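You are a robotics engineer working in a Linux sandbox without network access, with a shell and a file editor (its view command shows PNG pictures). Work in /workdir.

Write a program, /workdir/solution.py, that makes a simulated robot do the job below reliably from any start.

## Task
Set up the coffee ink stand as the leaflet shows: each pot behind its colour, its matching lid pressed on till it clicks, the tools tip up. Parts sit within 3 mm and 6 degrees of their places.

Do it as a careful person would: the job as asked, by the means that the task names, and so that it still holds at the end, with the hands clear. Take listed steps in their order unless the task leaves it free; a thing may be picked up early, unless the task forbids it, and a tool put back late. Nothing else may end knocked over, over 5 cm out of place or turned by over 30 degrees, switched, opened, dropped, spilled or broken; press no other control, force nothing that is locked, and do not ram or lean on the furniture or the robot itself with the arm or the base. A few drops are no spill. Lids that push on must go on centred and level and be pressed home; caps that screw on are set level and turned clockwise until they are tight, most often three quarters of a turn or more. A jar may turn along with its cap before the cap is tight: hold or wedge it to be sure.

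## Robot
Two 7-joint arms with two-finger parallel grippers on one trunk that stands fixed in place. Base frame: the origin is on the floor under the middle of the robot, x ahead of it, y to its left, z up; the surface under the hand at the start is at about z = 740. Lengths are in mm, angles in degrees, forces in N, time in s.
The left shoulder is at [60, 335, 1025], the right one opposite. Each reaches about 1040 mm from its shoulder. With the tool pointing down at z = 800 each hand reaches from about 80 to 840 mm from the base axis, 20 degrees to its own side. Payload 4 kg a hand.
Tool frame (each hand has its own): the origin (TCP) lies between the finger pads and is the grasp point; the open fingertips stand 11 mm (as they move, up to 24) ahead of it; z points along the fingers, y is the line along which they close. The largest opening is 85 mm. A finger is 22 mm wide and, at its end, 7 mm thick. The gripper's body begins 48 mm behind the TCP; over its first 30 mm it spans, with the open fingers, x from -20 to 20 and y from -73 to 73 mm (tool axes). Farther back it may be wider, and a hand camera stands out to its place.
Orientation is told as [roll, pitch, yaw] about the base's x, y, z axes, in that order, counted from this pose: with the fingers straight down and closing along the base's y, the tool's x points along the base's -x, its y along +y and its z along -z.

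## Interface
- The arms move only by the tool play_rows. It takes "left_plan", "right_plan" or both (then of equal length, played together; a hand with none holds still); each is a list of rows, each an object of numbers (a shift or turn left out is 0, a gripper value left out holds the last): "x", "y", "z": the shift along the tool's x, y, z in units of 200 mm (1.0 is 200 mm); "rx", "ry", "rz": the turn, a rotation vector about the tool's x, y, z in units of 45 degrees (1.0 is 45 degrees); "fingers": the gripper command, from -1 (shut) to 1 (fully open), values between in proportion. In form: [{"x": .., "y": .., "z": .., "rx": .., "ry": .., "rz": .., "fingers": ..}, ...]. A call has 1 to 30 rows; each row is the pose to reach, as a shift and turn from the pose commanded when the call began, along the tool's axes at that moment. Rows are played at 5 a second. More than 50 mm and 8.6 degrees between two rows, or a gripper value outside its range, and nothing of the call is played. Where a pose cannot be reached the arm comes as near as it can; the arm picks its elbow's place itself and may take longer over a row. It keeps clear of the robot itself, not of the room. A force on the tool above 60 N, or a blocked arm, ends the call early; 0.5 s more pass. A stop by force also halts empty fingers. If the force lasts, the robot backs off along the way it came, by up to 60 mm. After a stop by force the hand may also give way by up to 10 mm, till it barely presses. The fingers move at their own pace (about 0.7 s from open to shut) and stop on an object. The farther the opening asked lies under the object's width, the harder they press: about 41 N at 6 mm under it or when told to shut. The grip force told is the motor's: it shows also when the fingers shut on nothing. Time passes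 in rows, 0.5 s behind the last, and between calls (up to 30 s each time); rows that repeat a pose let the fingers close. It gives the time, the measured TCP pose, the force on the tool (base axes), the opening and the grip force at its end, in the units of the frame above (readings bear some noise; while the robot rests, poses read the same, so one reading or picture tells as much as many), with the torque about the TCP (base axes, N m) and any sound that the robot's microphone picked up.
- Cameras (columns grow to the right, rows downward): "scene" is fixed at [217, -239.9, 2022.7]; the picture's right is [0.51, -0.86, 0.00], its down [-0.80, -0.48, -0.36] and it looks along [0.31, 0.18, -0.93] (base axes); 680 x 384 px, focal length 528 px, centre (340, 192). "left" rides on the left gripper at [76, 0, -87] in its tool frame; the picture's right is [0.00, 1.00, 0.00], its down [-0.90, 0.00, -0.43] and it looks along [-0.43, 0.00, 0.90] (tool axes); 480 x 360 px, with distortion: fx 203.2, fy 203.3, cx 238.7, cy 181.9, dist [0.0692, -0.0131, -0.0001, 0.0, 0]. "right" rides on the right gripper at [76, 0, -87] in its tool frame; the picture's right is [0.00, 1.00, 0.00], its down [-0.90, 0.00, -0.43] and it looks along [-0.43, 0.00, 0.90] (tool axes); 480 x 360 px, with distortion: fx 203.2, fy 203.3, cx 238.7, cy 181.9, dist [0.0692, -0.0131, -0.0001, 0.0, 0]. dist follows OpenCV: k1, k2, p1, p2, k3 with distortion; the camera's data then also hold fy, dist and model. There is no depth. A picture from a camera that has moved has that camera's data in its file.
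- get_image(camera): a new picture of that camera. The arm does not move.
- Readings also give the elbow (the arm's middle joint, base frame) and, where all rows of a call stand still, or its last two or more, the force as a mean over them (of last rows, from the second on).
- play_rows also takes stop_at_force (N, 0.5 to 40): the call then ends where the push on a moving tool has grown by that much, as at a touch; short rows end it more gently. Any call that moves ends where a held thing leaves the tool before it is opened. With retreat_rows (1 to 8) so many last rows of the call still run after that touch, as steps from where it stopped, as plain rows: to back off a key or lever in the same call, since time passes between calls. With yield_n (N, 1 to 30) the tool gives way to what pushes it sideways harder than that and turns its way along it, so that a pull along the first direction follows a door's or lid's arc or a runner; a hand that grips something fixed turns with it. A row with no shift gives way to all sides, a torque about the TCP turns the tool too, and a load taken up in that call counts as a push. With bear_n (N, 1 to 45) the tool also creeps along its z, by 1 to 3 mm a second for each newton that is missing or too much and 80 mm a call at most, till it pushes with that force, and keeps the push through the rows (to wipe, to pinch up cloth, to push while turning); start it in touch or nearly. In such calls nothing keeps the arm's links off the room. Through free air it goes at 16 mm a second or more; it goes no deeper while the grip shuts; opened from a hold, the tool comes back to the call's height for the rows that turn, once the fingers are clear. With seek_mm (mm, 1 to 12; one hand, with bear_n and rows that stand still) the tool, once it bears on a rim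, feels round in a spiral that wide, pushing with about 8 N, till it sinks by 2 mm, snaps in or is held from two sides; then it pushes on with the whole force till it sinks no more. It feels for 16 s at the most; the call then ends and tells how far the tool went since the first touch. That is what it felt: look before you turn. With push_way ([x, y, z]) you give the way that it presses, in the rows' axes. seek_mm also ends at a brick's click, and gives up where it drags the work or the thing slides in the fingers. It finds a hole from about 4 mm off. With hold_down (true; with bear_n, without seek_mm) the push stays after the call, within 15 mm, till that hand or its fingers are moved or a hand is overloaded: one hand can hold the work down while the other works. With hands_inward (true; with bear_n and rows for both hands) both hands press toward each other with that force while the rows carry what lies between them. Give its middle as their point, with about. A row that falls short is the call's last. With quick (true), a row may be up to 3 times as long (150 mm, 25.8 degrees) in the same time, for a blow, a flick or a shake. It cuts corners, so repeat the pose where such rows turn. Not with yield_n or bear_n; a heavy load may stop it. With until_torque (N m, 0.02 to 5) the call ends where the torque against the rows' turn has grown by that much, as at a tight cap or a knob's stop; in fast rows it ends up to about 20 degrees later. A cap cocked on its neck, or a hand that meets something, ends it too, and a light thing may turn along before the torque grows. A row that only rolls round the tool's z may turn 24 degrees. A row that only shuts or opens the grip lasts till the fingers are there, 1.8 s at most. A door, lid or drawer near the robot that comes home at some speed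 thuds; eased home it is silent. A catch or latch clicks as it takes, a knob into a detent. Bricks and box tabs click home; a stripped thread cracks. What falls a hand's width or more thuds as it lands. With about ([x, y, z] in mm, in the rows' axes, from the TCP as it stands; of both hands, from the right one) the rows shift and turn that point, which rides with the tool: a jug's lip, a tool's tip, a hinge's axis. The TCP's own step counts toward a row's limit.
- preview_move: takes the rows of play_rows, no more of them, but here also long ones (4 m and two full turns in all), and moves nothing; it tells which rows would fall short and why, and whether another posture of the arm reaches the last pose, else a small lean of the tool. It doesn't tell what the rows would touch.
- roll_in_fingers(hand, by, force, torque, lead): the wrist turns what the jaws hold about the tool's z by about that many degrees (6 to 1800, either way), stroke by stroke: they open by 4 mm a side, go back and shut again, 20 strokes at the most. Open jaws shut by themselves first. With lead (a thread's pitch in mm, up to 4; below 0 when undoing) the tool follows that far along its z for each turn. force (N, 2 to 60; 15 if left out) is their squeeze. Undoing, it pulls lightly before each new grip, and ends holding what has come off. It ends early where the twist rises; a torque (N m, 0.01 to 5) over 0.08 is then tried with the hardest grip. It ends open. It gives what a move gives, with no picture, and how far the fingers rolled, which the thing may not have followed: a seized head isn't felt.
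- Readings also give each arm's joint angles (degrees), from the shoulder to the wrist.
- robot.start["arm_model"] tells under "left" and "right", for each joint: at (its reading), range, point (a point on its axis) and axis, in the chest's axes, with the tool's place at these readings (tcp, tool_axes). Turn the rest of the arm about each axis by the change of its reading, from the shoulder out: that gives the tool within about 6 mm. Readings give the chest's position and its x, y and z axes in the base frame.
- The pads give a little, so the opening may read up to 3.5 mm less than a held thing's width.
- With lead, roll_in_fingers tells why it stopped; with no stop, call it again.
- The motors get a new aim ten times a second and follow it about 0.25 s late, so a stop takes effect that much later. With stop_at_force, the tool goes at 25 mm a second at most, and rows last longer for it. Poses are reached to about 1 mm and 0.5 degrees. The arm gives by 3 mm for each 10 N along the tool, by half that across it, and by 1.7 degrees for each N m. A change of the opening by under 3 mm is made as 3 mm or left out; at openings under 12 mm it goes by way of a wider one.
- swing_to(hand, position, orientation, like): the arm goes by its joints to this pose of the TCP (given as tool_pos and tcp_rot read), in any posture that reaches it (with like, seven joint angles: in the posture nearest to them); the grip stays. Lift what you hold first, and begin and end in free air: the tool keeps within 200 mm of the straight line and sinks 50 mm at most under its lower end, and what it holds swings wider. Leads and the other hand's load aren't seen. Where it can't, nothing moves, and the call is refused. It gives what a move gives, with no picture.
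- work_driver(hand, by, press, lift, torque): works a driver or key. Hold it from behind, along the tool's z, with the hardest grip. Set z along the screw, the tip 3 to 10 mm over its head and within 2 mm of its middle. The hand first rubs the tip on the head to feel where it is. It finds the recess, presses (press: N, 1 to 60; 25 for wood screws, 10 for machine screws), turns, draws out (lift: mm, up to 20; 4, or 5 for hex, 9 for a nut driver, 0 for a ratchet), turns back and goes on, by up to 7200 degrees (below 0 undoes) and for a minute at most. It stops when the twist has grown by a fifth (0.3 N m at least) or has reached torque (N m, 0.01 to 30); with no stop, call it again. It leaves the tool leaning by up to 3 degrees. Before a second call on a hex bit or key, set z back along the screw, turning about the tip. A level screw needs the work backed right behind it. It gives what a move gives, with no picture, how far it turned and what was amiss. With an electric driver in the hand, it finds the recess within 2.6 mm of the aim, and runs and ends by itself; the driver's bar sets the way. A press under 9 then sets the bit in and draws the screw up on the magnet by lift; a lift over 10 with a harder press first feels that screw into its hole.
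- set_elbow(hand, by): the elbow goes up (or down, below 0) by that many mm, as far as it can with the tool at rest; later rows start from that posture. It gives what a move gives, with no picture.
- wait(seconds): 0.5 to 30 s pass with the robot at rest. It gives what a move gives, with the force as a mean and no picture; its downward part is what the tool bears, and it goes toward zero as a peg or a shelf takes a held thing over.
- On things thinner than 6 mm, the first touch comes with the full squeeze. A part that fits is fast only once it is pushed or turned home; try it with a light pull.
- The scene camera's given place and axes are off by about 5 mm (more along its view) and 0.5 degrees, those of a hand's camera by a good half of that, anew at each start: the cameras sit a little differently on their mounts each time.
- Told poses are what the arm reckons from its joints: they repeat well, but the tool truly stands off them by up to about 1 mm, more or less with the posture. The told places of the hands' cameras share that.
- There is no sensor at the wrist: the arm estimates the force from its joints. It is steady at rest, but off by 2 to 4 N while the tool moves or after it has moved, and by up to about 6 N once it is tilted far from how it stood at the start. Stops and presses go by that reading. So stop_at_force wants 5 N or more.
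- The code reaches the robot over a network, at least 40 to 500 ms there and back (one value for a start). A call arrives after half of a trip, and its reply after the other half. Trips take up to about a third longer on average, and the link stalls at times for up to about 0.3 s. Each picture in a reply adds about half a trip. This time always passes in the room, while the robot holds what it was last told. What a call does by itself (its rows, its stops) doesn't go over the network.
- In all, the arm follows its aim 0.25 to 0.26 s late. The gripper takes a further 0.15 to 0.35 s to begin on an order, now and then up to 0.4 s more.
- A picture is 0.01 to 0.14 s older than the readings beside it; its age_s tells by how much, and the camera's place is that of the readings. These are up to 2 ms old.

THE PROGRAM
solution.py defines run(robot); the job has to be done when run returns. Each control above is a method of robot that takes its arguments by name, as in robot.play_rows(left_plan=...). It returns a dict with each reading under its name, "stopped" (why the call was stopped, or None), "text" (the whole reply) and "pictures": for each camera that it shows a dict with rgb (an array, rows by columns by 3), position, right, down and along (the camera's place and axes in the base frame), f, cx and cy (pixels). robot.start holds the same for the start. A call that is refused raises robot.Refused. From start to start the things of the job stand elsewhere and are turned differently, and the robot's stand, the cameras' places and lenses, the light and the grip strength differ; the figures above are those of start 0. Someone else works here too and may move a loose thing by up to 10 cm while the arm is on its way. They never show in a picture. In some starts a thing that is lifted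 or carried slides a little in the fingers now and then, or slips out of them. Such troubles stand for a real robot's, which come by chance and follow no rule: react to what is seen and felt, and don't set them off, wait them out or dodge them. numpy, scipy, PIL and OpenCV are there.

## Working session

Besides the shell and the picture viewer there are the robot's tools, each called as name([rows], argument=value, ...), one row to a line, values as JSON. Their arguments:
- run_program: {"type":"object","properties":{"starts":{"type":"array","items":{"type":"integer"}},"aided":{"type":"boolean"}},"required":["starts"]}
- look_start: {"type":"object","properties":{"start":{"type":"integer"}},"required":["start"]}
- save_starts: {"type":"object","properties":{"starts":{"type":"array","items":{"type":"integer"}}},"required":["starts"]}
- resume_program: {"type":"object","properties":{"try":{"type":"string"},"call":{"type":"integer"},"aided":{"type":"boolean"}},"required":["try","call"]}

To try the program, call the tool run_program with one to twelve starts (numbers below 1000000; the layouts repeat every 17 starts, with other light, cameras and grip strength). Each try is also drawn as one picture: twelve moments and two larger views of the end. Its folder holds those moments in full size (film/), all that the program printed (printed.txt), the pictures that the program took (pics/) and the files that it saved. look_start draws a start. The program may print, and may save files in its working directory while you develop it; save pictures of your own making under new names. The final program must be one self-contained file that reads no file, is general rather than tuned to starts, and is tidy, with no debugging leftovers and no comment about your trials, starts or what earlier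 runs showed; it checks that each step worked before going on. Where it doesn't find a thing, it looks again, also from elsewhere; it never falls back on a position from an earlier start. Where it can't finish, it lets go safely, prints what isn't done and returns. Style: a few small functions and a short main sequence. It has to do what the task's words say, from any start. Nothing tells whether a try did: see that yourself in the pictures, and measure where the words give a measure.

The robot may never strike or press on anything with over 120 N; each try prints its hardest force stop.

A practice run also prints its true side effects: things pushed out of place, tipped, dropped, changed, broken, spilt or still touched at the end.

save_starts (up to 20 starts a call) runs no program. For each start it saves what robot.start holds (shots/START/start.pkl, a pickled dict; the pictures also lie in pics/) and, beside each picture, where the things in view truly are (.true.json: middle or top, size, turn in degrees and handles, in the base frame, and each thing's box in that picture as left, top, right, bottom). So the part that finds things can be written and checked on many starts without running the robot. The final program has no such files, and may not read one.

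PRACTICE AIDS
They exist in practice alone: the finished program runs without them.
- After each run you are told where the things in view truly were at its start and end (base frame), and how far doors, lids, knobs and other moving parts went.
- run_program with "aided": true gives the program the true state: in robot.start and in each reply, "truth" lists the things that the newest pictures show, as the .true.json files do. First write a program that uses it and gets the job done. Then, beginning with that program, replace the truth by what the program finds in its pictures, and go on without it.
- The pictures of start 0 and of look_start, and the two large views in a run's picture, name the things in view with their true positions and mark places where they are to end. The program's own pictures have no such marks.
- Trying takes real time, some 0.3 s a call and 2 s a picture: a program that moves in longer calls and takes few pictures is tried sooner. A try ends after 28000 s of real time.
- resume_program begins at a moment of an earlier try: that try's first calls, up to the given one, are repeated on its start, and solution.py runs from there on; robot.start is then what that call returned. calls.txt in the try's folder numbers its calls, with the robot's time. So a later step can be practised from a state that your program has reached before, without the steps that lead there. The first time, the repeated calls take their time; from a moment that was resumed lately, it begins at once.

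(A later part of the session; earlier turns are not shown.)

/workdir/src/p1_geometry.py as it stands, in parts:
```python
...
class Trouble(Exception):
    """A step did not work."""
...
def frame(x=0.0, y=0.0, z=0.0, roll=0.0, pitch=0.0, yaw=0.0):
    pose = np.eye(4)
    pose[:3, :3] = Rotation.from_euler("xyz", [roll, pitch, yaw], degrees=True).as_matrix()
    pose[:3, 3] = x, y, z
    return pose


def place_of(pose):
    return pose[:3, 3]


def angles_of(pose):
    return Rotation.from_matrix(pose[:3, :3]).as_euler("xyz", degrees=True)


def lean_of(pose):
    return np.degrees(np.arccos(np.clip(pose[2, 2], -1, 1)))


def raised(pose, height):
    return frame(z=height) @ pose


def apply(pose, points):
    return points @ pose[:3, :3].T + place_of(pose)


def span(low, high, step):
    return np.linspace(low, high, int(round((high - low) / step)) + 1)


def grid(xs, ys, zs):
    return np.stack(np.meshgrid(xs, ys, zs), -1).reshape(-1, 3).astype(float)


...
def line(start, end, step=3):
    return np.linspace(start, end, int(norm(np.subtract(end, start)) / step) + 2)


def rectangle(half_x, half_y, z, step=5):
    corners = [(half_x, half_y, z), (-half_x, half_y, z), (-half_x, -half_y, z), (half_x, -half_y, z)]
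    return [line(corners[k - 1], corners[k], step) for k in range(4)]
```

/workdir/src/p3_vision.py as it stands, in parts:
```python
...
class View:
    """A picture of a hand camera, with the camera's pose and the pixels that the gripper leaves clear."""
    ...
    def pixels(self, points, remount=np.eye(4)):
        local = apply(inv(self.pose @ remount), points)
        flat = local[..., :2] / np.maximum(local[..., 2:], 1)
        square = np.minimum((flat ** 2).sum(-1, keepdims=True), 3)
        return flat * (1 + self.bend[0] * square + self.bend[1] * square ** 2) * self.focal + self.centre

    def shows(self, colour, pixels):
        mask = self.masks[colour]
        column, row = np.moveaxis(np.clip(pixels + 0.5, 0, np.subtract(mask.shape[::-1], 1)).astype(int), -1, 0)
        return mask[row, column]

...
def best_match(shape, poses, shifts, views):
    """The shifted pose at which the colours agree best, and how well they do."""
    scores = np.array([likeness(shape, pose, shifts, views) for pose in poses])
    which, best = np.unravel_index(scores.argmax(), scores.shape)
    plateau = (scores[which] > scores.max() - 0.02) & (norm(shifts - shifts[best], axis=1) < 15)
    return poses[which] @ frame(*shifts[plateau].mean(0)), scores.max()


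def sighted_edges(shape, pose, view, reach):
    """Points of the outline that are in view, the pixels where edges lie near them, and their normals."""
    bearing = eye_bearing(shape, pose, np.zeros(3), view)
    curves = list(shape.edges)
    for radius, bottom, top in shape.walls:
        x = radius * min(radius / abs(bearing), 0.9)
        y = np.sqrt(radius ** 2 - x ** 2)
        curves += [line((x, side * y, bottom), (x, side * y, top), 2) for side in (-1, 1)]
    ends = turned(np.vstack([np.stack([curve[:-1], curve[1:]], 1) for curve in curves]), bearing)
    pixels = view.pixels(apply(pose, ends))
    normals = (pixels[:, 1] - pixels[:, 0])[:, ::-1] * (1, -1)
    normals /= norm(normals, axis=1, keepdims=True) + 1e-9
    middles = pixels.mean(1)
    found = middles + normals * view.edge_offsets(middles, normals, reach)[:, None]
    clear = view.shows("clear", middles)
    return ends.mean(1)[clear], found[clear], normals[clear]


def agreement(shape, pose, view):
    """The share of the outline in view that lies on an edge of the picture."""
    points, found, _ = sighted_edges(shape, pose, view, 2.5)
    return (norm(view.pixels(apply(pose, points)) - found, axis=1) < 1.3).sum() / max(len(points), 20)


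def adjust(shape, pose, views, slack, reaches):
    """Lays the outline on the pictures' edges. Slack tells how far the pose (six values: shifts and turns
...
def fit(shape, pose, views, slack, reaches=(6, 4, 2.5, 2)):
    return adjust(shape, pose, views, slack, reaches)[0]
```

View /workdir/v/a.png

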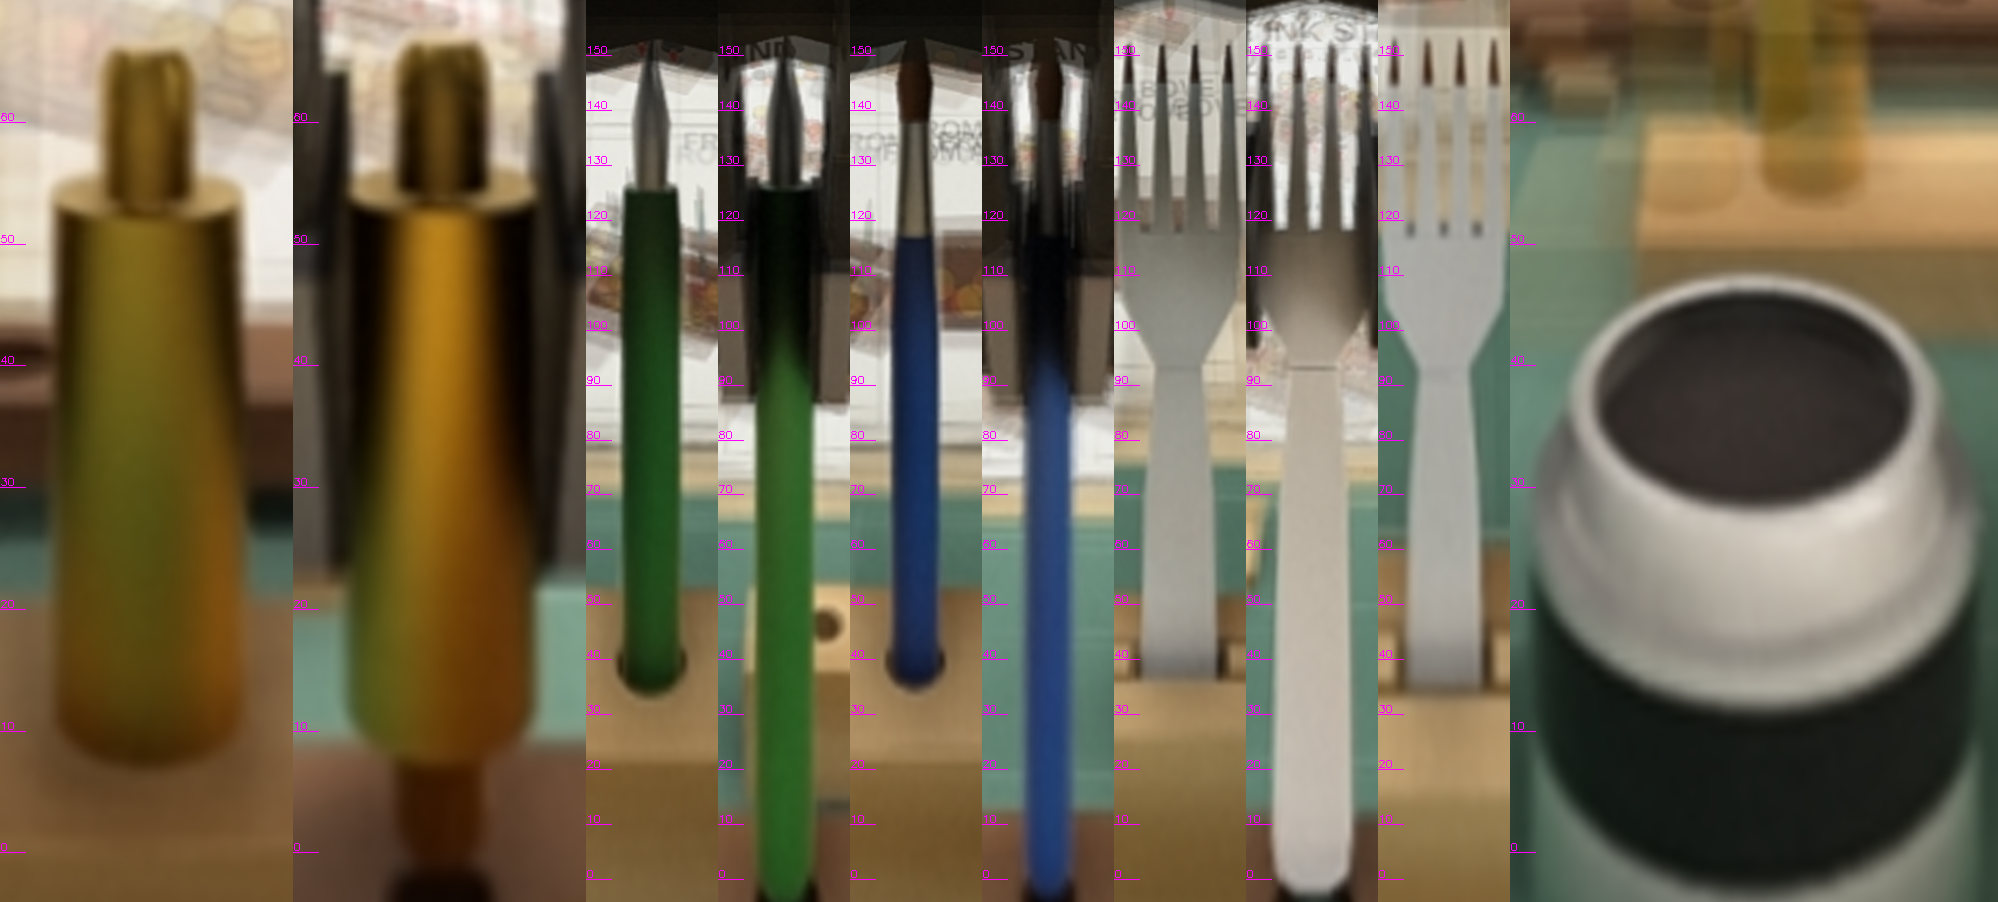

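```bash
cd /workdir/src && cat > p2_kit.py <<'EOF'
# ---------------------------------------------------------------- the kit

TABLE_HEIGHT, MAT_THICKNESS, BASE_HEIGHT = 740, 9, 22
INKS = ("black", "red", "orange", "yellow")
POCKET_X, POCKET_YS, POCKET_RADIUS = -24, (-82.5, -27.5, 27.5, 82.5), 18.6
RACK_X, RACK_HOLES = 34, {-92: 4.5, -48: 6.1, 0: 5.1, 48: 7.8, 92: 4.5}


@dataclass(eq=False)
class Shape:
    """How a thing looks. The x axis of a round one is taken to face the camera."""
    spots: list                                 # (colour, points that show it)
    edges: list                                 # polylines along its visible edges
    walls: list = field(default_factory=list)   # (radius, bottom, top) of a round thing
    skin: str = "clear"                         # its edges count only next to this colour

    def between(self, low, high):
        """What is left to see between two heights."""
        def kept(points):
            return points[(points[:, 2] >= low) & (points[:, 2] <= high)]

        return Shape([(colour, kept(points)) for colour, points in self.spots if len(kept(points))],
                     [kept(curve) for curve in self.edges if len(kept(curve)) > 1],
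                     [(radius, max(bottom, low), min(top, high)) for radius, bottom, top in self.walls
                      if bottom < high and top > low], self.skin)


def rack_holes(x, z):
    return [arc(radius, z, centre=(x, y), step=18) for y, radius in RACK_HOLES.items()]


def pot_shape(ink):
    return Shape([(ink, np.vstack([arc(17.4, z, -60, 60, step=30) for z in (19, 24)])),
                  ("white", np.vstack([arc(14.2, 38, step=30), arc(16, 33, -60, 60, step=20)])),
                  ("not white", arc(6, 36, step=60))],
                 [arc(15.2, 38, 100, 260), arc(13, 38), arc(17.4, 28.4, -66, 66), arc(17.4, 15.7, -66, 66)],
                 [(17.4, 15, 28)])


def lid_shape(ink):
    return Shape([(ink, np.vstack([arc(6, 12, step=90), arc(15, 12, step=30), arc(18.5, 4, -40, 40, step=20)])),
                  ("not " + ink, arc(23, 12, 75, 285, step=15))],
                 [arc(18.4, 11.7, 90, 270, step=8), arc(18.4, 0.3, -60, 60, step=8)],
                 [(18.4, 1, 11)])


def rod_shape(colour, walls):
    on = [grid(0.8 * radius, [-radius / 2, radius / 2], span(low + 2, high - 2, 6)) for radius, low, high in walls]
    beside = [grid(0, [-radius - 4, radius + 4], span(low + 2, high - 2, 6)) for radius, low, high in walls]
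    ends = [arc(walls[0][0], walls[0][1], -60, 60), arc(walls[-1][0], walls[-1][2], -60, 60)]
    return Shape([(colour, np.vstack(on)), ("not " + colour, np.vstack(beside))], ends, walls)


def fork_shape():
    profile = [(0, 0), (4, 0), (7.2, 5), (6.5, 62), (6.1, 73), (4.2, 93), (10.8, 107), (11, 118), (10, 144)]
    edges = [line((0, side * y0, z0), (0, side * y1, z1), 2)
             for side in (-1, 1) for (y0, z0), (y1, z1) in zip(profile, profile[1:])]
    return Shape([("white", np.vstack([grid(0, [-2.5, 2.5], span(3, 99, 6)), grid(0, [-8, 0, 8], [109, 115])])),
                  ("not white", np.vstack([grid(0, [-11, 11], span(3, 93, 6)), grid(0, [-15, 15], [105, 112])]))], edges)


BASE = Shape([("brown", grid([-48, 5, 20, 48], span(-108, 108, 36), BASE_HEIGHT)),
              ("mat", np.vstack(rectangle(80, 141, 11, step=30))),
              ("not brown", np.vstack(rectangle(66, 127, 11, step=30)))],
             rectangle(54, 115, BASE_HEIGHT) + rack_holes(RACK_X, BASE_HEIGHT)
             + [arc(POCKET_RADIUS, BASE_HEIGHT, centre=(POCKET_X, y)) for y in POCKET_YS], skin="brown")
RAIL = Shape([("brown", grid([-9, 0, 9], [-103, -75, -62, -24, 24, 62, 75, 103], 10)),
              ("not brown", grid([-28, 28], span(-100, 100, 25), 5)),
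              ("not brown", grid([-9, 0, 9], [-118, 118], 5))],
             rectangle(14, 108, 10) + rack_holes(0, 10), skin="brown")
POST = rod_shape("brass", [(7.8, 12, 54)])
PEN = rod_shape("green", [(4.8, 2, 45), (5.25, 45, 126)])
BRUSH = rod_shape("blue", [(4.0, 2, 45), (4.15, 45, 117)])
FORK = fork_shape()


@dataclass(eq=False)
class Kind:
    """How one kind of part is handled."""
    width: float            # between the fingers
    grip: tuple             # height of the grip on the part, and how far ahead of the TCP it lies
    pitch: float            # of the hand
    lift: float             # of its foot above the mat while it is carried
    depth: float            # how far it goes down into or onto its seat
    rests: tuple = (0,)     # heights of its foot above the mat at which it may stand ready
    sunk: tuple = (0, 0)    # how much of it is hidden where it stands ready, and in its seat
    held_top: float = 99    # up to where it is seen in the fingers


POT_KIND = Kind(35, (26, 17), -15, 54, 14, (0, -MAT_THICKNESS, BASE_HEIGHT), (0, 14))
LID_KIND = Kind(37, (3, 23), -8, 62, 7, (0, -MAT_THICKNESS, BASE_HEIGHT))
POST_KIND = Kind(16, (39, 10), -30, 50, 12, (2,))
RAIL_KIND = Kind(28, (0, 23.5), 0, 90, 12, (8, 0))
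PEN_KIND = Kind(11, (106, 6), -30, 90, 66, sunk=(41, 68), held_top=88)
BRUSH_KIND = Kind(9, (106, 6), -30, 90, 66, sunk=(41, 68), held_top=88)
FORK_KIND = Kind(22, (117, 6), -30, 90, 66, sunk=(41, 68), held_top=92)


@dataclass(eq=False)
class Part:
    name: str
    shape: Shape
    kind: Kind
    seat: np.ndarray        # its pose in the base's frame
    onto: "Part" = None     # the part that takes it


def leaflet_steps(pockets):
    """The parts in the order in which they go on; pockets gives the y of each ink's pocket."""
    base = Part("base", BASE, None, frame())
    pots = {ink: Part(f"{ink} pot", pot_shape(ink), POT_KIND, frame(POCKET_X, pockets[ink], 8), base) for ink in INKS}
    lids = [Part(f"{ink} lid", lid_shape(ink), LID_KIND, pot.seat @ frame(z=31), pot) for ink, pot in pots.items()]
    posts = [Part(f"{side} post", POST, POST_KIND, frame(RACK_X, y, 10), base) for side, y in (("right", -92), ("left", 92))]
    rail = Part("rail", RAIL, RAIL_KIND, frame(RACK_X, 0, 64), base)
    tools = [Part("pen", PEN, PEN_KIND, frame(RACK_X, -48, 8), rail),
             Part("brush", BRUSH, BRUSH_KIND, frame(RACK_X, 0, 8), rail),
             Part("fork", FORK, FORK_KIND, frame(RACK_X, 48, 8), rail)]
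    return [*pots.values(), *lids, *posts, rail, *tools]


EOF
python3 - <<'EOF'
s=open('p3_vision.py').read()
s=s.replace('''    clear = view.shows("clear", middles)
    return''','''    clear = view.shows("clear", middles) & np.any([view.shows(shape.skin, middles + k * normals) for k in (-3, 3)], 0)
    return''')
open('p3_vision.py','w').write(s)
EOF
cat > p4_hand.py <<'EOF'
# ---------------------------------------------------------------- the hands

FINGERS_DOWN = np.diag([-1.0, 1.0, -1.0, 1.0])
ELBOW_OUT = [-10, 25, -45, 82, 18, 78, 145]     # joint angles of a posture that leaves the wrist free to turn
FREE_HEIGHT = 215                               # above the mat, the open fingers pass over the whole kit


class Hand:
    """One arm with its camera. In a hand's pose z points away from the fingertips."""

    def __init__(self, robot, side):
        self.robot, self.side, self.sign = robot, side, 1 if side == "left" else -1
        self.mount = frame()    # correction of the camera's told pose
        self.base = None        # the stand's base, as this arm reckons it
        self.clicks = 0
        self.read(robot.start)
        self.aim = self.pose

    def read(self, reply):
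        self.pose = frame(*reply[f"{self.side}_tool_pos"], *reply[f"{self.side}_tcp_rot"])
        self.opening = reply[f"{self.side}_grip_width"]
        self.clicks += any(text.startswith("heard") and ("snap" in text or "click" in text)
                           for text in reply["text"].splitlines())

    def view(self, reply):
        return View(reply["pictures"][self.side], self.mount, self.pose, self.opening)

    def look(self):
        return self.view(self.robot.get_image(camera=self.side))

    def swing(self, goal):
        self.read(self.robot.swing_to(hand=self.side, position=place_of(goal).tolist(),
                                      orientation=angles_of(goal).tolist(), like=ELBOW_OUT))
        self.aim = goal if norm(place_of(goal) - place_of(self.pose)) < 3 else self.pose

    def move(self, goal, opening=None, step=40, touch=None, dwell=1):
        """Goes straight to the goal. With touch (N), tells whether that force ended the move."""
        start = self.aim
        change = FINGERS_DOWN @ inv(start) @ goal @ FINGERS_DOWN
        shift, turn = place_of(change), Rotation.from_matrix(change[:3, :3]).as_rotvec(degrees=True)
        count = int(np.clip(np.ceil(max(norm(shift) / step, norm(turn) / 8)), 1, 30 - dwell))
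        fingers = {} if opening is None else {"fingers": opening / 42.5 - 1}
        rows = [dict(zip(("x", "y", "z", "rx", "ry", "rz"), (share * np.r_[shift / 200, turn / 45]).tolist()), **fingers)
                for share in np.minimum(np.arange(1, count + dwell + 1) / count, 1)]
        reply = self.robot.play_rows(**{f"{self.side}_plan": rows}, **({"stop_at_force": touch} if touch else {}))
        self.read(reply)
        stopped = reply["stopped"] or ""
        if touch and "as was asked" in stopped:
            way = place_of(goal) - place_of(start)
            self.aim = frame(*way * ((place_of(self.pose) - place_of(start)) @ way) / (way @ way)) @ start
            return True
        if stopped or "out of reach" in reply["text"]:
            self.aim = self.pose
            raise Trouble(f"the {self.side} arm fell short: {stopped or 'out of reach'}")
        self.aim = goal
        return False

    def settle(self, goal, **options):
        """Goes to the goal and takes out what the arm misses it by."""
        if self.move(goal, **options):
            raise Trouble(f"something is in the {self.side} hand's way")
        for _ in range(3):
            miss = place_of(goal) - place_of(self.pose)
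            if (abs(miss) < (0.45, 0.45, 1)).all():
                break
            self.move(frame(*miss) @ self.aim)

    def rise(self, height, **options):
        return self.move(raised(self.aim, height), **options)

    def fingers(self, opening, dwell=0):
        self.move(self.aim, opening, dwell=dwell)

    def travel(self, x, y, pitch=-25, yaw=0):
        """Goes up and then, with open fingers, across to a place above the kit."""
        level = self.base[2, 3] + FREE_HEIGHT
        if self.aim[2, 3] < level - 10:
            self.rise(level - self.aim[2, 3])
        self.move(frame(x, y, level, pitch=pitch, yaw=yaw), opening=85)

    def park(self):
        x, y, _ = apply(self.base, np.array([-120, self.sign * 370, 0]))
        if norm(place_of(self.aim)[:2] - (x, y)) > 20:
            self.travel(x, y, pitch=-20)


def take_turn(hands, hand):
    """Gets the other hand out of this one's way."""
    for other in hands:
        if other is not hand:
            other.park()


EOF
cat > p5_find.py <<'EOF'
# ---------------------------------------------------------------- finding things

LOOKOUTS = [(-55, 220), (60, 140), (-110, 300), (60, 280), (-110, 100), (0, 20)]    # from the base, to the hand's side
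SEARCH_AREA = grid(span(-230, 260, 3), span(-450, 450, 3), 0)                       # from the base


def find_base(robot, hands):
    """The rough pose of the stand's base."""
    poses = [frame(550, 0, TABLE_HEIGHT + MAT_THICKNESS, yaw=yaw) for yaw in span(-42, 42, 6)]
    shifts = grid(span(-300, 300, 5), span(-500, 500, 5), 0)
    for x, y in ((470, 200), (520, 130), (400, 350), (600, 300)):
        for hand in hands:
            hand.swing(frame(x, hand.sign * y, 1040, pitch=-10))
        pose, score = max((best_match(BASE, poses, shifts, [hand.look()]) for hand in hands), key=lambda match: match[1])
        if score > 0.8:
            return pose
    raise Trouble("the base was not found")


def calibrate(hand):
    """Looks at the base from several sides to learn its pose and how the camera sits on the hand."""
    for attempt in range(3):
        hand.travel(*apply(hand.base, np.array([-20 * attempt, 0, 0]))[:2], pitch=-15)
        views = [hand.look()]
        poses = [hand.base @ frame(yaw=yaw) for yaw in span(-8, 8, 2)]
        rough, score = best_match(BASE, poses, grid(span(-60, 60, 3), span(-60, 60, 3), 0), views)
        if score < 0.8:
            continue
        rough = fit(BASE, rough, views, [10, 10, 10, 0, 0, 4], (8, 6, 4, 2.5))
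        for x, y, z, pitch, yaw in ((-10, 80, 105, 0, 90), (-10, 30, 100, -10, 45), (15, 40, 90, 0, 0),
                                    (5, -40, 85, -25, 0), (-30, 40, 100, -15, -25)):
            hand.move(rough @ frame(x, hand.sign * y, z, pitch=pitch, yaw=hand.sign * yaw))
            views.append(hand.look())
        base, remount = adjust(BASE, rough, views, [10, 10, 10, 0.3, 0.3, 3, 4, 4, 4, 1, 1, 1], (14, 10, 7, 4, 2.5, 2, 2))
        for view in views:
            view.pose = view.pose @ remount
        if min(agreement(BASE, base, view) for view in views) > 0.7:
            hand.base, hand.mount = base, hand.mount @ remount
            return
    raise Trouble(f"the {hand.side} camera could not measure the base")


def read_labels(hand):
    """Which pocket lies behind which colour."""
    for y in (0, 40, -40):
        hand.move(hand.base @ frame(-70, y, 85, pitch=-25))
        view = hand.look()
        labels = [view.pixels(apply(hand.base, grid(-54, pocket + span(-9, 9, 3), [11, 13, 15]))) for pocket in POCKET_YS]
        votes = np.array([[view.shows(ink, label).mean() for label in labels] for ink in INKS])
        inks, pockets = linear_sum_assignment(votes, maximize=True)
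        if (votes[inks, pockets] > 0.4).sum() >= 3:
            return {INKS[ink]: POCKET_YS[pocket] for ink, pocket in zip(inks, pockets)}
    raise Trouble("the colour labels could not be read")


def stereo_views(hand, pose, ahead=-20):
    """Two pictures of a place, from its left and its right."""
    views = []
    for side in (hand.sign, -hand.sign):
        hand.travel(pose[0, 3] + ahead, pose[1, 3] + 60 * side)
        views.append(hand.look())
    return views


def measure(shape, poses, heights, views, slack):
    """The pose of a thing that lies near one of the poses, or None if the views don't show it there."""
    pose, score = best_match(shape, poses, grid(span(-24, 24, 2), span(-24, 24, 2), heights), views)
    if score < 0.7:
        return None
    pose = fit(shape, pose, views, slack, (4, 3, 2, 2))
    return pose if min(agreement(shape, pose, view) for view in views) > 0.55 else None


def resting_slack(part):
    return [3, 3, 0.4, 0, 0, 3 if part.kind is RAIL_KIND else 0]


def find(hands, part, done):
    """Looks for a loose part from one lookout after another. The hand that found it ends first in hands."""
    shape = part.shape.between(part.kind.sunk[0], np.inf)
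    heights = np.subtract(part.kind.rests, part.kind.rests[0])
    yaws = span(-40, 40, 5) if part.kind is RAIL_KIND else [0]
    for (x, y), hand in [(lookout, hand) for pair in (LOOKOUTS[:2], LOOKOUTS[2:]) for hand in hands for lookout in pair]:
        take_turn(hands, hand)
        hand.travel(*apply(hand.base, np.array([x, hand.sign * y, 0]))[:2], pitch=-30)
        view = hand.look()
        area = SEARCH_AREA[SEARCH_AREA[:, 1] * hand.sign > (-130 if y < 50 else 0)]
        for twin in done:
            if twin.shape is part.shape:
                area = area[norm(area[:, :2] - place_of(twin.seat)[:2], axis=1) > 35]
        poses = [hand.base @ frame(z=part.kind.rests[0], yaw=yaw) for yaw in yaws]
        guess, score = best_match(shape, poses, area, [view])
        if score > 0.7:
            views = stereo_views(hand, guess)
            pose = measure(shape, [guess], heights, views, resting_slack(part))
            if pose is not None:
                hands.sort(key=lambda other: other is not hand)
                return pose, views
    raise Trouble(f"the {part.name} was not found")


def seen_at_seat(hand, part, views):
    """The part's pose in the frame of its seat, or None if it is not seen there."""
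    base = fit(BASE, hand.base, views, [2, 2, 1, 0, 0, 0.5], (4, 3, 2))
    seat = base @ part.seat
    leans = span(-10, 10, 2) if part.kind is FORK_KIND else [0]
    tilt = 4 if part.kind is FORK_KIND else 1
    pose = measure(part.shape.between(part.kind.sunk[1], np.inf), [seat @ frame(pitch=lean) for lean in leans],
                   span(0, 12, 3), views, [3, 3, 3, 1, tilt, 0 if part.shape.walls else 2])
    return None if pose is None else inv(seat) @ pose


def sits_right(offset):
    return offset is not None and norm(place_of(offset)) < 3 and lean_of(offset) < 4


EOF
cat > p6_work.py <<'EOF'
# ---------------------------------------------------------------- handling

LANE = 45       # parts are carried along the stand this far behind their seats
NUDGES = [(0, 0), (1.3, 0), (-1.3, 0), (0, 1.3), (0, -1.3), (2.6, 0), (-2.6, 0),
          (1.5, 1.5), (-1.5, -1.5), (1.5, -1.5), (-1.5, 1.5)]


def grip_on(hand, part, pose):
    """The hand's pose in the frame of a part that it is to take."""
    height, ahead = part.kind.grip
    if part.kind is RAIL_KIND:
        lean = np.interp(hand.sign * pose[1, 3], [40, 160], [30, 12])   # towards the shoulder, for reach
        return frame(z=height, pitch=lean, yaw=90 * hand.sign) @ frame(z=ahead)
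    return frame(z=height, pitch=part.kind.pitch) @ frame(z=ahead)


def roomiest_turn(pose, views):
    """Turns the pose of a round part so that the fingers come down on bare mat."""
    footprints = grid([-12, 0, 12], [-40, -34, -28, 28, 34, 40], 8)

    def room(yaw):
        points = apply(pose @ frame(yaw=yaw), footprints)
        return np.any([view.shows("mat", view.pixels(points)) for view in views], 0).mean() - abs(yaw) / 200

    return pose @ frame(yaw=max(span(-45, 45, 15), key=room))


def holds(hand, part):
    return -4.5 < hand.opening - part.kind.width < 3


def pick(hand, part, pose, views):
    """Grips the part and gives its pose in the hand's frame."""
    shape = part.shape.between(part.kind.sunk[0], np.inf)
    if part.kind in (POT_KIND, LID_KIND):
        pose = roomiest_turn(pose, views)
    grip = grip_on(hand, part, pose)
    _, pitch, yaw = angles_of(pose @ grip)
    hand.travel(pose[0, 3] - 60, pose[1, 3], pitch, yaw)
    for height, options in ((65, {"opening": part.kind.width + 22}), (0, {"step": 5, "touch": 10})):
        hand.settle(raised(pose @ grip, height), **options)
        views = views + [hand.look()]
        pose = fit(shape, pose, views, resting_slack(part), (4, 3, 2))
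        if agreement(shape, pose, views[-1]) < 0.5:
            raise Trouble(f"the {part.name} is no longer where it was")
    hand.settle(pose @ grip)
    hand.fingers(0)
    if not holds(hand, part):
        raise Trouble(f"the fingers did not get the {part.name}")
    return inv(hand.pose) @ pose


def regauge(hand, part, hold, view):
    """The part's pose in the hand now; it may have slid."""
    if not holds(hand, part):
        raise Trouble(f"the {part.name} slipped out of the fingers")
    shape = part.shape.between(0, part.kind.held_top)
    slides = [hand.pose @ hold @ frame(z=-slide) for slide in span(0, 16, 1)]
    pose = slides[np.argmax([agreement(shape, slid, view) - 0.002 * k for k, slid in enumerate(slides)])]
    pose = fit(shape, pose, [view], [0.5, 0.5, 2, 0, 0, 0 if shape.walls else 0.5], (3, 2, 2))
    return inv(hand.pose) @ pose


def carry(hand, part, hold, x, y):
    """Takes the held part, upright and square to the base, over a place in the base's frame."""
    hand.move(hand.base @ frame(x, y, part.kind.lift) @ inv(hold), step=30)


def insert(hand, part, hold, seat):
    """Lowers the held part into its seat; where it meets the rim, tries again a little aside."""
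    for x, y in NUDGES:
        hand.settle(seat @ frame(x, y, part.kind.depth + 6) @ inv(hold))
        hold = regauge(hand, part, hold, hand.look())
        hand.settle(seat @ frame(x, y, part.kind.depth + 4) @ inv(hold))
        hand.rise(-part.kind.depth - 8, step=5, touch=7)
        if (inv(seat) @ hand.pose @ hold)[2, 3] < min(part.kind.depth / 2, 6):
            return
        hand.move(seat @ frame(x, y, part.kind.depth + 6) @ inv(hold), step=10)
    raise Trouble(f"the {part.name} does not go into its place")


def transfer(hand, part, pose, views):
    """Takes the part to its seat and lets go of it there."""
    hold = pick(hand, part, pose, views)
    _, home_y, home_z = place_of(inv(hand.base) @ hand.pose @ hold)
    seat_x, seat_y, _ = place_of(part.seat)
    hand.rise(part.kind.lift - home_z, step=15)
    hold = regauge(hand, part, hold, hand.look())
    carry(hand, part, hold, seat_x + LANE, home_y)
    carry(hand, part, hold, seat_x + LANE, seat_y)
    view = hand.look()
    hold = regauge(hand, part, hold, view)
    below = fit(part.onto.shape, hand.base @ part.onto.seat, [view],
                [1.5, 1.5, 0.5, 0, 0, 0 if part.onto.shape.walls else 0.5], (5, 3, 2, 2))
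    carry(hand, part, hold, seat_x, seat_y)
    insert(hand, part, hold, below @ inv(part.onto.seat) @ part.seat)
    hand.fingers(part.kind.width + 12)
    hand.rise(30 if part.kind is LID_KIND else 70, step=20)


def press_lid(hand, lid, clicks):
    """Presses on the middle of a lid with the shut fingertips, harder each time, till it clicks."""
    hand.move(hand.base @ lid.seat @ frame(z=55), opening=0)
    hand.settle(hand.base @ lid.seat @ frame(z=46))
    for force in (12, 20, 28, 34, 40):
        hand.rise(-18, step=4, touch=force)
        if hand.clicks > clicks:
            break
    hand.rise(40)
    if hand.clicks == clicks:
        raise Trouble(f"the {lid.name} did not click")


def stand_upright(hand, fork):
    """Pinches the fork by its faces, sets it squarely on its foot in the middle of its hole and eases off."""
    grip = hand.base @ fork.seat @ frame(z=128, yaw=90 * hand.sign)
    hand.travel(*place_of(grip)[:2], pitch=0, yaw=angles_of(grip)[2])
    hand.move(raised(grip, 55), opening=50)
    hand.settle(grip, step=5, touch=10)
    hand.fingers(12)
    hand.fingers(0)
    hand.settle(raised(grip, 3))
    hand.rise(-6, step=2, touch=5)
    hand.fingers(6, dwell=6)
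    hand.fingers(14)
    hand.fingers(50)
    hand.rise(55, step=20)


def install(hands, part, done):
    """Puts one part in its place and makes sure by eye that it sits there."""
    for _ in range(4):
        try:
            pose, views = find(hands, part, done)
            hand = hands[0]
            clicks = hand.clicks
            transfer(hand, part, pose, views)
            if part.kind is LID_KIND:
                press_lid(hand, part, clicks)
        except Trouble as trouble:
            print(f"{trouble}; looking again")
            hand = hands[0]
            hand.fingers(min(part.kind.width + 22, 85))
        offset = seen_at_seat(hand, part, stereo_views(hand, hand.base @ part.seat))
        if offset is not None and part.kind is FORK_KIND:
            hand = max(hands, key=lambda hand: hand.sign * (hand.base @ part.seat)[1, 3])
            for _ in range(10):
                if offset is None or sits_right(offset):
                    break
                take_turn(hands, hand)
                stand_upright(hand, part)
                offset = seen_at_seat(hand, part, stereo_views(hand, hand.base @ part.seat))
        if offset is not None:
            return
    raise Trouble(f"the {part.name} could not be put in its place")


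def run(robot):
    hands = [Hand(robot, "left"), Hand(robot, "right")]
    done = []
    base = find_base(robot, hands)
    for hand in hands:
        hand.base = base
    for hand in reversed(hands):
        take_turn(hands, hand)
        calibrate(hand)
    for part in leaflet_steps(read_labels(hands[0])):
        install(hands, part, done)
        done.append(part)
    for hand in hands:
        hand.park()
EOF
cat > ../dev/wrap.py <<'EOF'


# ======== development wrapper: logging only
import pickle, traceback, functools
np.set_printoptions(suppress=True,precision=1,linewidth=200)
_LOG=open('log.txt','w'); _S=dict(n=0,t=0,truth={},held=None,rel=None,part=None,hands=None,pics={},recs=[])
def log(*a): print(f"[{_S['n']} {_S['t']:.0f}s]",*a,file=_LOG,flush=True)
def six(P): return None if P is None else np.r_[place_of(P),angles_of(P)]
class _Spy:
    def __init__(s,r): s.r=r; s.start=r.start; s.Refused=r.Refused
    def __getattr__(s,name):
        def call(**kw):
            _S['n']+=1
            try: r=getattr(s.r,name)(**kw)
            except s.Refused as e: log('REFUSED',name,str(e)[:200]); raise
            _S['t']=r.get('t',_S['t']); _S['last']=r
            if r.get('truth'): _S['truth']=r['truth']
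            if name!='get_image':
                side=kw.get('hand') or ('left' if 'left_plan' in kw else 'right')
                ex=[l[:150] for l in r['text'].split('\n') if l and not l.startswith(('t:','left_','right_','chest','left joints','right joints')) and 'as was asked' not in l]
                if ex: log('  msg',side,r.get(side+'_tool_pos'),ex)
                if _S['held'] and r.get('truth') and side+'_tool_pos' in r:
                    H=frame(*r[side+'_tool_pos'],*r[side+'_tcp_rot']); c=[t for t in r['truth'] if _S['held'] in t['name'].split()[-1]]
                    if c:
                        t=min(c,key=lambda t:norm(t['centre']-place_of(H)))
                        Y=frame(*place_of(H),yaw=angles_of(H)[2])
                        rel=np.r_[apply(inv(Y),np.array(t['centre'])),t['tilt'],r[side+'_grip_width']]
                        if _S['rel'] is None: _S['rel']=rel; _S['t0']=r['t']
                        if abs(rel-_S['rel']).max()>2.2: log('  SLIP',_S['held'],f"{r['t']-_S['t0']:.1f}s after grip, at",place_of(H),'change',rel-_S['rel'],'now',t['centre'],t['tilt'],t['yaw'],'touch' if 'stop_at_force' in kw else ''); _S['rel']=rel
            return r
        return call
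def _after(name,fn,owner=None):
    old=getattr(owner,name) if owner else globals()[name]
    @functools.wraps(old)
    def new(*a,**k):
        r=old(*a,**k); fn(r,*a,**k); return r
    setattr(owner,name,new) if owner else globals().__setitem__(name,new)
def _before(name,fn,owner=None):
    old=getattr(owner,name) if owner else globals()[name]
    def new(*a,**k):
        fn(*a,**k); return old(*a,**k)
    setattr(owner,name,new) if owner else globals().__setitem__(name,new)
def _tr(part,P):
    c=[t for t in _S['truth'] if part.name.split()[-1]==t['name'].split()[-1]]
    if not c: return ''
    t=min(c,key=lambda t:norm(t['centre']-place_of(P))); return f"true-this {np.r_[t['centre'][:2],t['foot_top_z'][0]]-place_of(P)} tilt {t['tilt']}"
def _look(v,h):
    v.n=_S['n']; _S['pics'][v.n]=dict(side=h.side,mount=h.mount,pose=h.pose,opening=h.opening,base=h.base,truth=_S['truth'],part=_S['part'])
_after('look',_look,Hand)
def _bm(r,shape,poses,shifts,views): _S['bm']=r; len(views)==1 and len(shifts)>5000 and log('  match',six(r[0])[[0,1,2,5]],round(r[1],2))
_after('best_match',_bm)
def _me(r,shape,poses,heights,views,slack):
    log('  measure',[v.n for v in views],'score',round(_S['bm'][1],2),six(r),r is not None and [round(float(agreement(shape,r,v)),2) for v in views])
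_after('measure',_me)
_after('calibrate',lambda r,h:log('calib',h.side,six(h.base),six(h.mount)))
_after('read_labels',lambda r,h:log('labels',r))
def _in(hands,part,done): _S['part']=part.name; _S['hands']=hands; log('==',part.name)
_before('install',_in)
def _pk(r,h,part,*a): log('  picked',h.side,six(h.pose@r),'w',h.opening,'f',_S['last'].get(h.side+'_finger_force'),_tr(part,h.pose@r)); _S['held']=part.name.split()[-1]; _S['rel']=None; _S['hold0']=r
_after('pick',_pk)
def _fi(h,opening,**k):
    if opening>0: _S['held']=None
_before('fingers',_fi,Hand)
_after('regauge',lambda r,h,part,hold,v:log('  hold',six(inv(_S['hold0'])@r),round(agreement(part.shape.between(0,part.kind.held_top),h.pose@r,v),2)))
def _ins(h,part,hold,seat): _S['seat']=seat; _S['hold']=hold; log('  seat shift',six(inv(h.base@part.seat)@seat))
_before('insert',_ins)
def _ri(r,h,height,**k):
    if k.get('touch') and height<0: log('  down',k['touch'],r,place_of(inv(_S['seat'])@h.pose@_S['hold']) if _S['held'] else place_of(h.pose),'F',_S['last'][h.side+'_force'])
_after('rise',_ri,Hand)
_after('seen_at_seat',lambda r,h,part,views:log('  SEAT',part.name,six(r),sits_right(r),_tr(part,h.base@part.seat)))
_run=run
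_print=print
def print(*a,**k):
    if 'file' not in k: log('PRINT',*a)
    _print(*a,**k)
def run(robot):
    try: _run(_Spy(robot))
    except Exception: log(traceback.format_exc()); _print(traceback.format_exc()[-400:])
    log('end'); pickle.dump(_S['pics'],open('pics.pkl','wb'))
EOF
cat > ../dev/build.sh <<'EOF'
#!/bin/bash
cd /workdir
cat src/p[1-9]_*.py > solution.py
if [ "$1" != clean ]; then cat dev/wrap.py $1 >> solution.py; fi
python3 -m py_compile solution.py && wc -l solution.py
EOF
chmod +x ../dev/build.sh; ../dev/build.sh
```

```text
812 solution.py
```

run_program(starts=[14,8], aided=true)

```text
start 14: the program ran to its end; ended at 223 s after 182 calls; force stops 0; side effects: none; picture: runs/012_start14/film.png
truly, at the start (base frame, mm): pale coffee ink pot middle [615.0, 320.0, 768.0], turned -90.0 degrees; light coffee ink pot middle [535.0, 240.0, 768.0], turned -90.0 degrees; strong coffee ink pot middle [535.0, 320.0, 768.0], turned -90.0 degrees; dark coffee ink pot middle [615.0, 240.0, 768.0], turned -90.0 degrees; rail post middle [695.0, 230.0, 784.0], turned -90.0 degrees; rail post middle [695.0, 170.0, 784.0], turned -90.0 degrees; tool rail middle [760.0, 200.0, 762.0], turned -90.0 degrees; inking fork middle [695.0, -140.0, 825.0], turned -90.0 degrees; wash brush middle [695.0, -70.0, 828.0], turned -90.0 degrees; dip pen middle [695.0, -10.0, 826.0], turned -90.0 degrees; pot lid middle [535.0, -220.0, 755.0], turned -90.0 degrees; pot lid middle [602.0, -205.0, 755.0], turned -58.0 degrees; pot lid middle [615.0, -140.0, 755.0], turned -90.0 degrees; pot lid middle [534.0, -159.0, 755.0], turned 135.0 degrees; ink stand base middle [565.0, 50.0, 760.0], turned -90.0 degrees; ink stand project board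 middle [635.0, 50.0, 764.0], turned -90.0 degrees
truly, at the end (base frame, mm): pale coffee ink pot middle [615.0, 320.0, 768.0], turned -90.0 degrees; light coffee ink pot middle [535.0, 240.0, 768.0], turned -90.0 degrees; strong coffee ink pot middle [535.0, 320.0, 768.0], turned -90.0 degrees; dark coffee ink pot middle [541.0, -32.0, 776.0], turned -90.0 degrees; rail post middle [695.0, 230.0, 784.0], turned -90.0 degrees; rail post middle [695.0, 170.0, 784.0], turned -90.0 degrees; tool rail middle [760.0, 200.0, 762.0], turned -90.0 degrees; inking fork middle [695.0, -140.0, 825.0], turned -90.0 degrees; wash brush middle [695.0, -70.0, 828.0], turned -90.0 degrees; dip pen middle [695.0, -10.0, 826.0], turned -90.0 degrees; pot lid middle [535.0, -220.0, 755.0], turned -90.0 degrees; pot lid middle [602.0, -205.0, 755.0], turned -57.0 degrees; pot lid middle [615.0, -140.0, 755.0], turned -90.0 degrees; pot lid middle [534.0, -159.0, 755.0], turned 136.0 degrees; ink stand base middle [565.0, 50.0, 760.0], turned -90.0 degrees; ink stand project board middle [635.0, 50.0, 764.0], turned -90.0 degrees
the black pot was not found; looking again
^^^^^^^^^^^^^^^^^^^^^^^^^^^^^^^^^^^^^^^^
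  File "solution.py", line 432, in travel
    self.move(frame(x, y, level, pitch=pitch, yaw=yaw), opening=85)
    ~~~~~~~~~^^^^^^^^^^^^^^^^^^^^^^^^^^^^^^^^^^^^^^^^^^^^^^^^^^^^^^
  File "solution.py", line 407, in move
    raise Trouble(f"the {self.side} arm fell short: {stopped or 'out of reach'}")
<run_path>.Trouble: the right arm fell short: out of reach

start 8: the program ran to its end; ended at 739 s after 653 calls; force stops 0; side effects: none; picture: runs/012_start8/film.png
truly, at the start (base frame, mm): pale coffee ink pot middle [615.0, 220.0, 768.0], turned -90.0 degrees; light coffee ink pot middle [535.0, 140.0, 768.0], turned -90.0 degrees; strong coffee ink pot middle [535.0, 220.0, 768.0], turned -90.0 degrees; dark coffee ink pot middle [615.0, 140.0, 768.0], turned -90.0 degrees; rail post middle [695.0, 130.0, 784.0], turned -90.0 degrees; rail post middle [695.0, 70.0, 784.0], turned -90.0 degrees; tool rail middle [760.0, 100.0, 762.0], turned -90.0 degrees; inking fork middle [695.0, -240.0, 825.0], turned -90.0 degrees; wash brush middle [695.0, -170.0, 828.0], turned -90.0 degrees; dip pen middle [695.0, -110.0, 826.0], turned -90.0 degrees; pot lid middle [535.0, -320.0, 755.0], turned -90.0 degrees; pot lid middle [599.0, -313.0, 755.0], turned -100.0 degrees; pot lid middle [615.0, -240.0, 755.0], turned -90.0 degrees; pot lid middle [552.0, -222.0, 755.0], turned -90.0 degrees; ink stand base middle [565.0, -50.0, 760.0], turned -90.0 degrees; ink stand project board middle [635.0, -50.0, 764.0], turned -90.0 degrees
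truly, at the end (base frame, mm): pale coffee ink pot middle [541.0, 33.0, 776.0], turned -98.0 degrees; light coffee ink pot middle [541.0, -22.0, 776.0], turned -90.0 degrees; strong coffee ink pot middle [541.0, -78.0, 776.0], turned -90.0 degrees; dark coffee ink pot middle [540.0, -133.0, 776.0], turned -93.0 degrees; rail post middle [603.0, -144.0, 803.0], turned -89.0 degrees; rail post middle [589.0, -142.0, 797.0], turned -97.0 degrees; tool rail middle [760.0, 100.0, 762.0], turned -90.0 degrees; inking fork middle [695.0, -240.0, 825.0], turned -90.0 degrees; wash brush middle [695.0, -170.0, 828.0], turned -90.0 degrees; dip pen middle [695.0, -110.0, 826.0], turned -90.0 degrees; pot lid middle [541.0, 33.0, 794.0], turned -81.0 degrees; pot lid middle [541.0, -22.0, 794.0], turned -99.0 degrees; pot lid middle [541.0, -78.0, 794.0], turned -90.0 degrees; pot lid middle [540.0, -133.0, 794.0], turned -90.0 degrees; ink stand base middle [564.0, -50.0, 760.0], turned -90.0 degrees; ink stand project board middle [635.0, -50.0, 764.0], turned -90.0 degrees
something is in the right hand's way; looking again
the right arm fell short: stopped in row 3 (right hand): the held thing left the tool; the commanded pose is now the measured one; looking again
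the right post was not found; looking again
^^^^^^^^^^^^^^^^^^^^^^^^^^^^^^^^^^^^^^^^^
  File "solution.py", line 432, in travel
    self.move(frame(x, y, level, pitch=pitch, yaw=yaw), opening=85)
    ~~~~~~~~~^^^^^^^^^^^^^^^^^^^^^^^^^^^^^^^^^^^^^^^^^^^^^^^^^^^^^^
  File "solution.py", line 407, in move
    raise Trouble(f"the {self.side} arm fell short: {stopped or 'out of reach'}")
<run_path>.Trouble: the left arm fell short: out of reach
```

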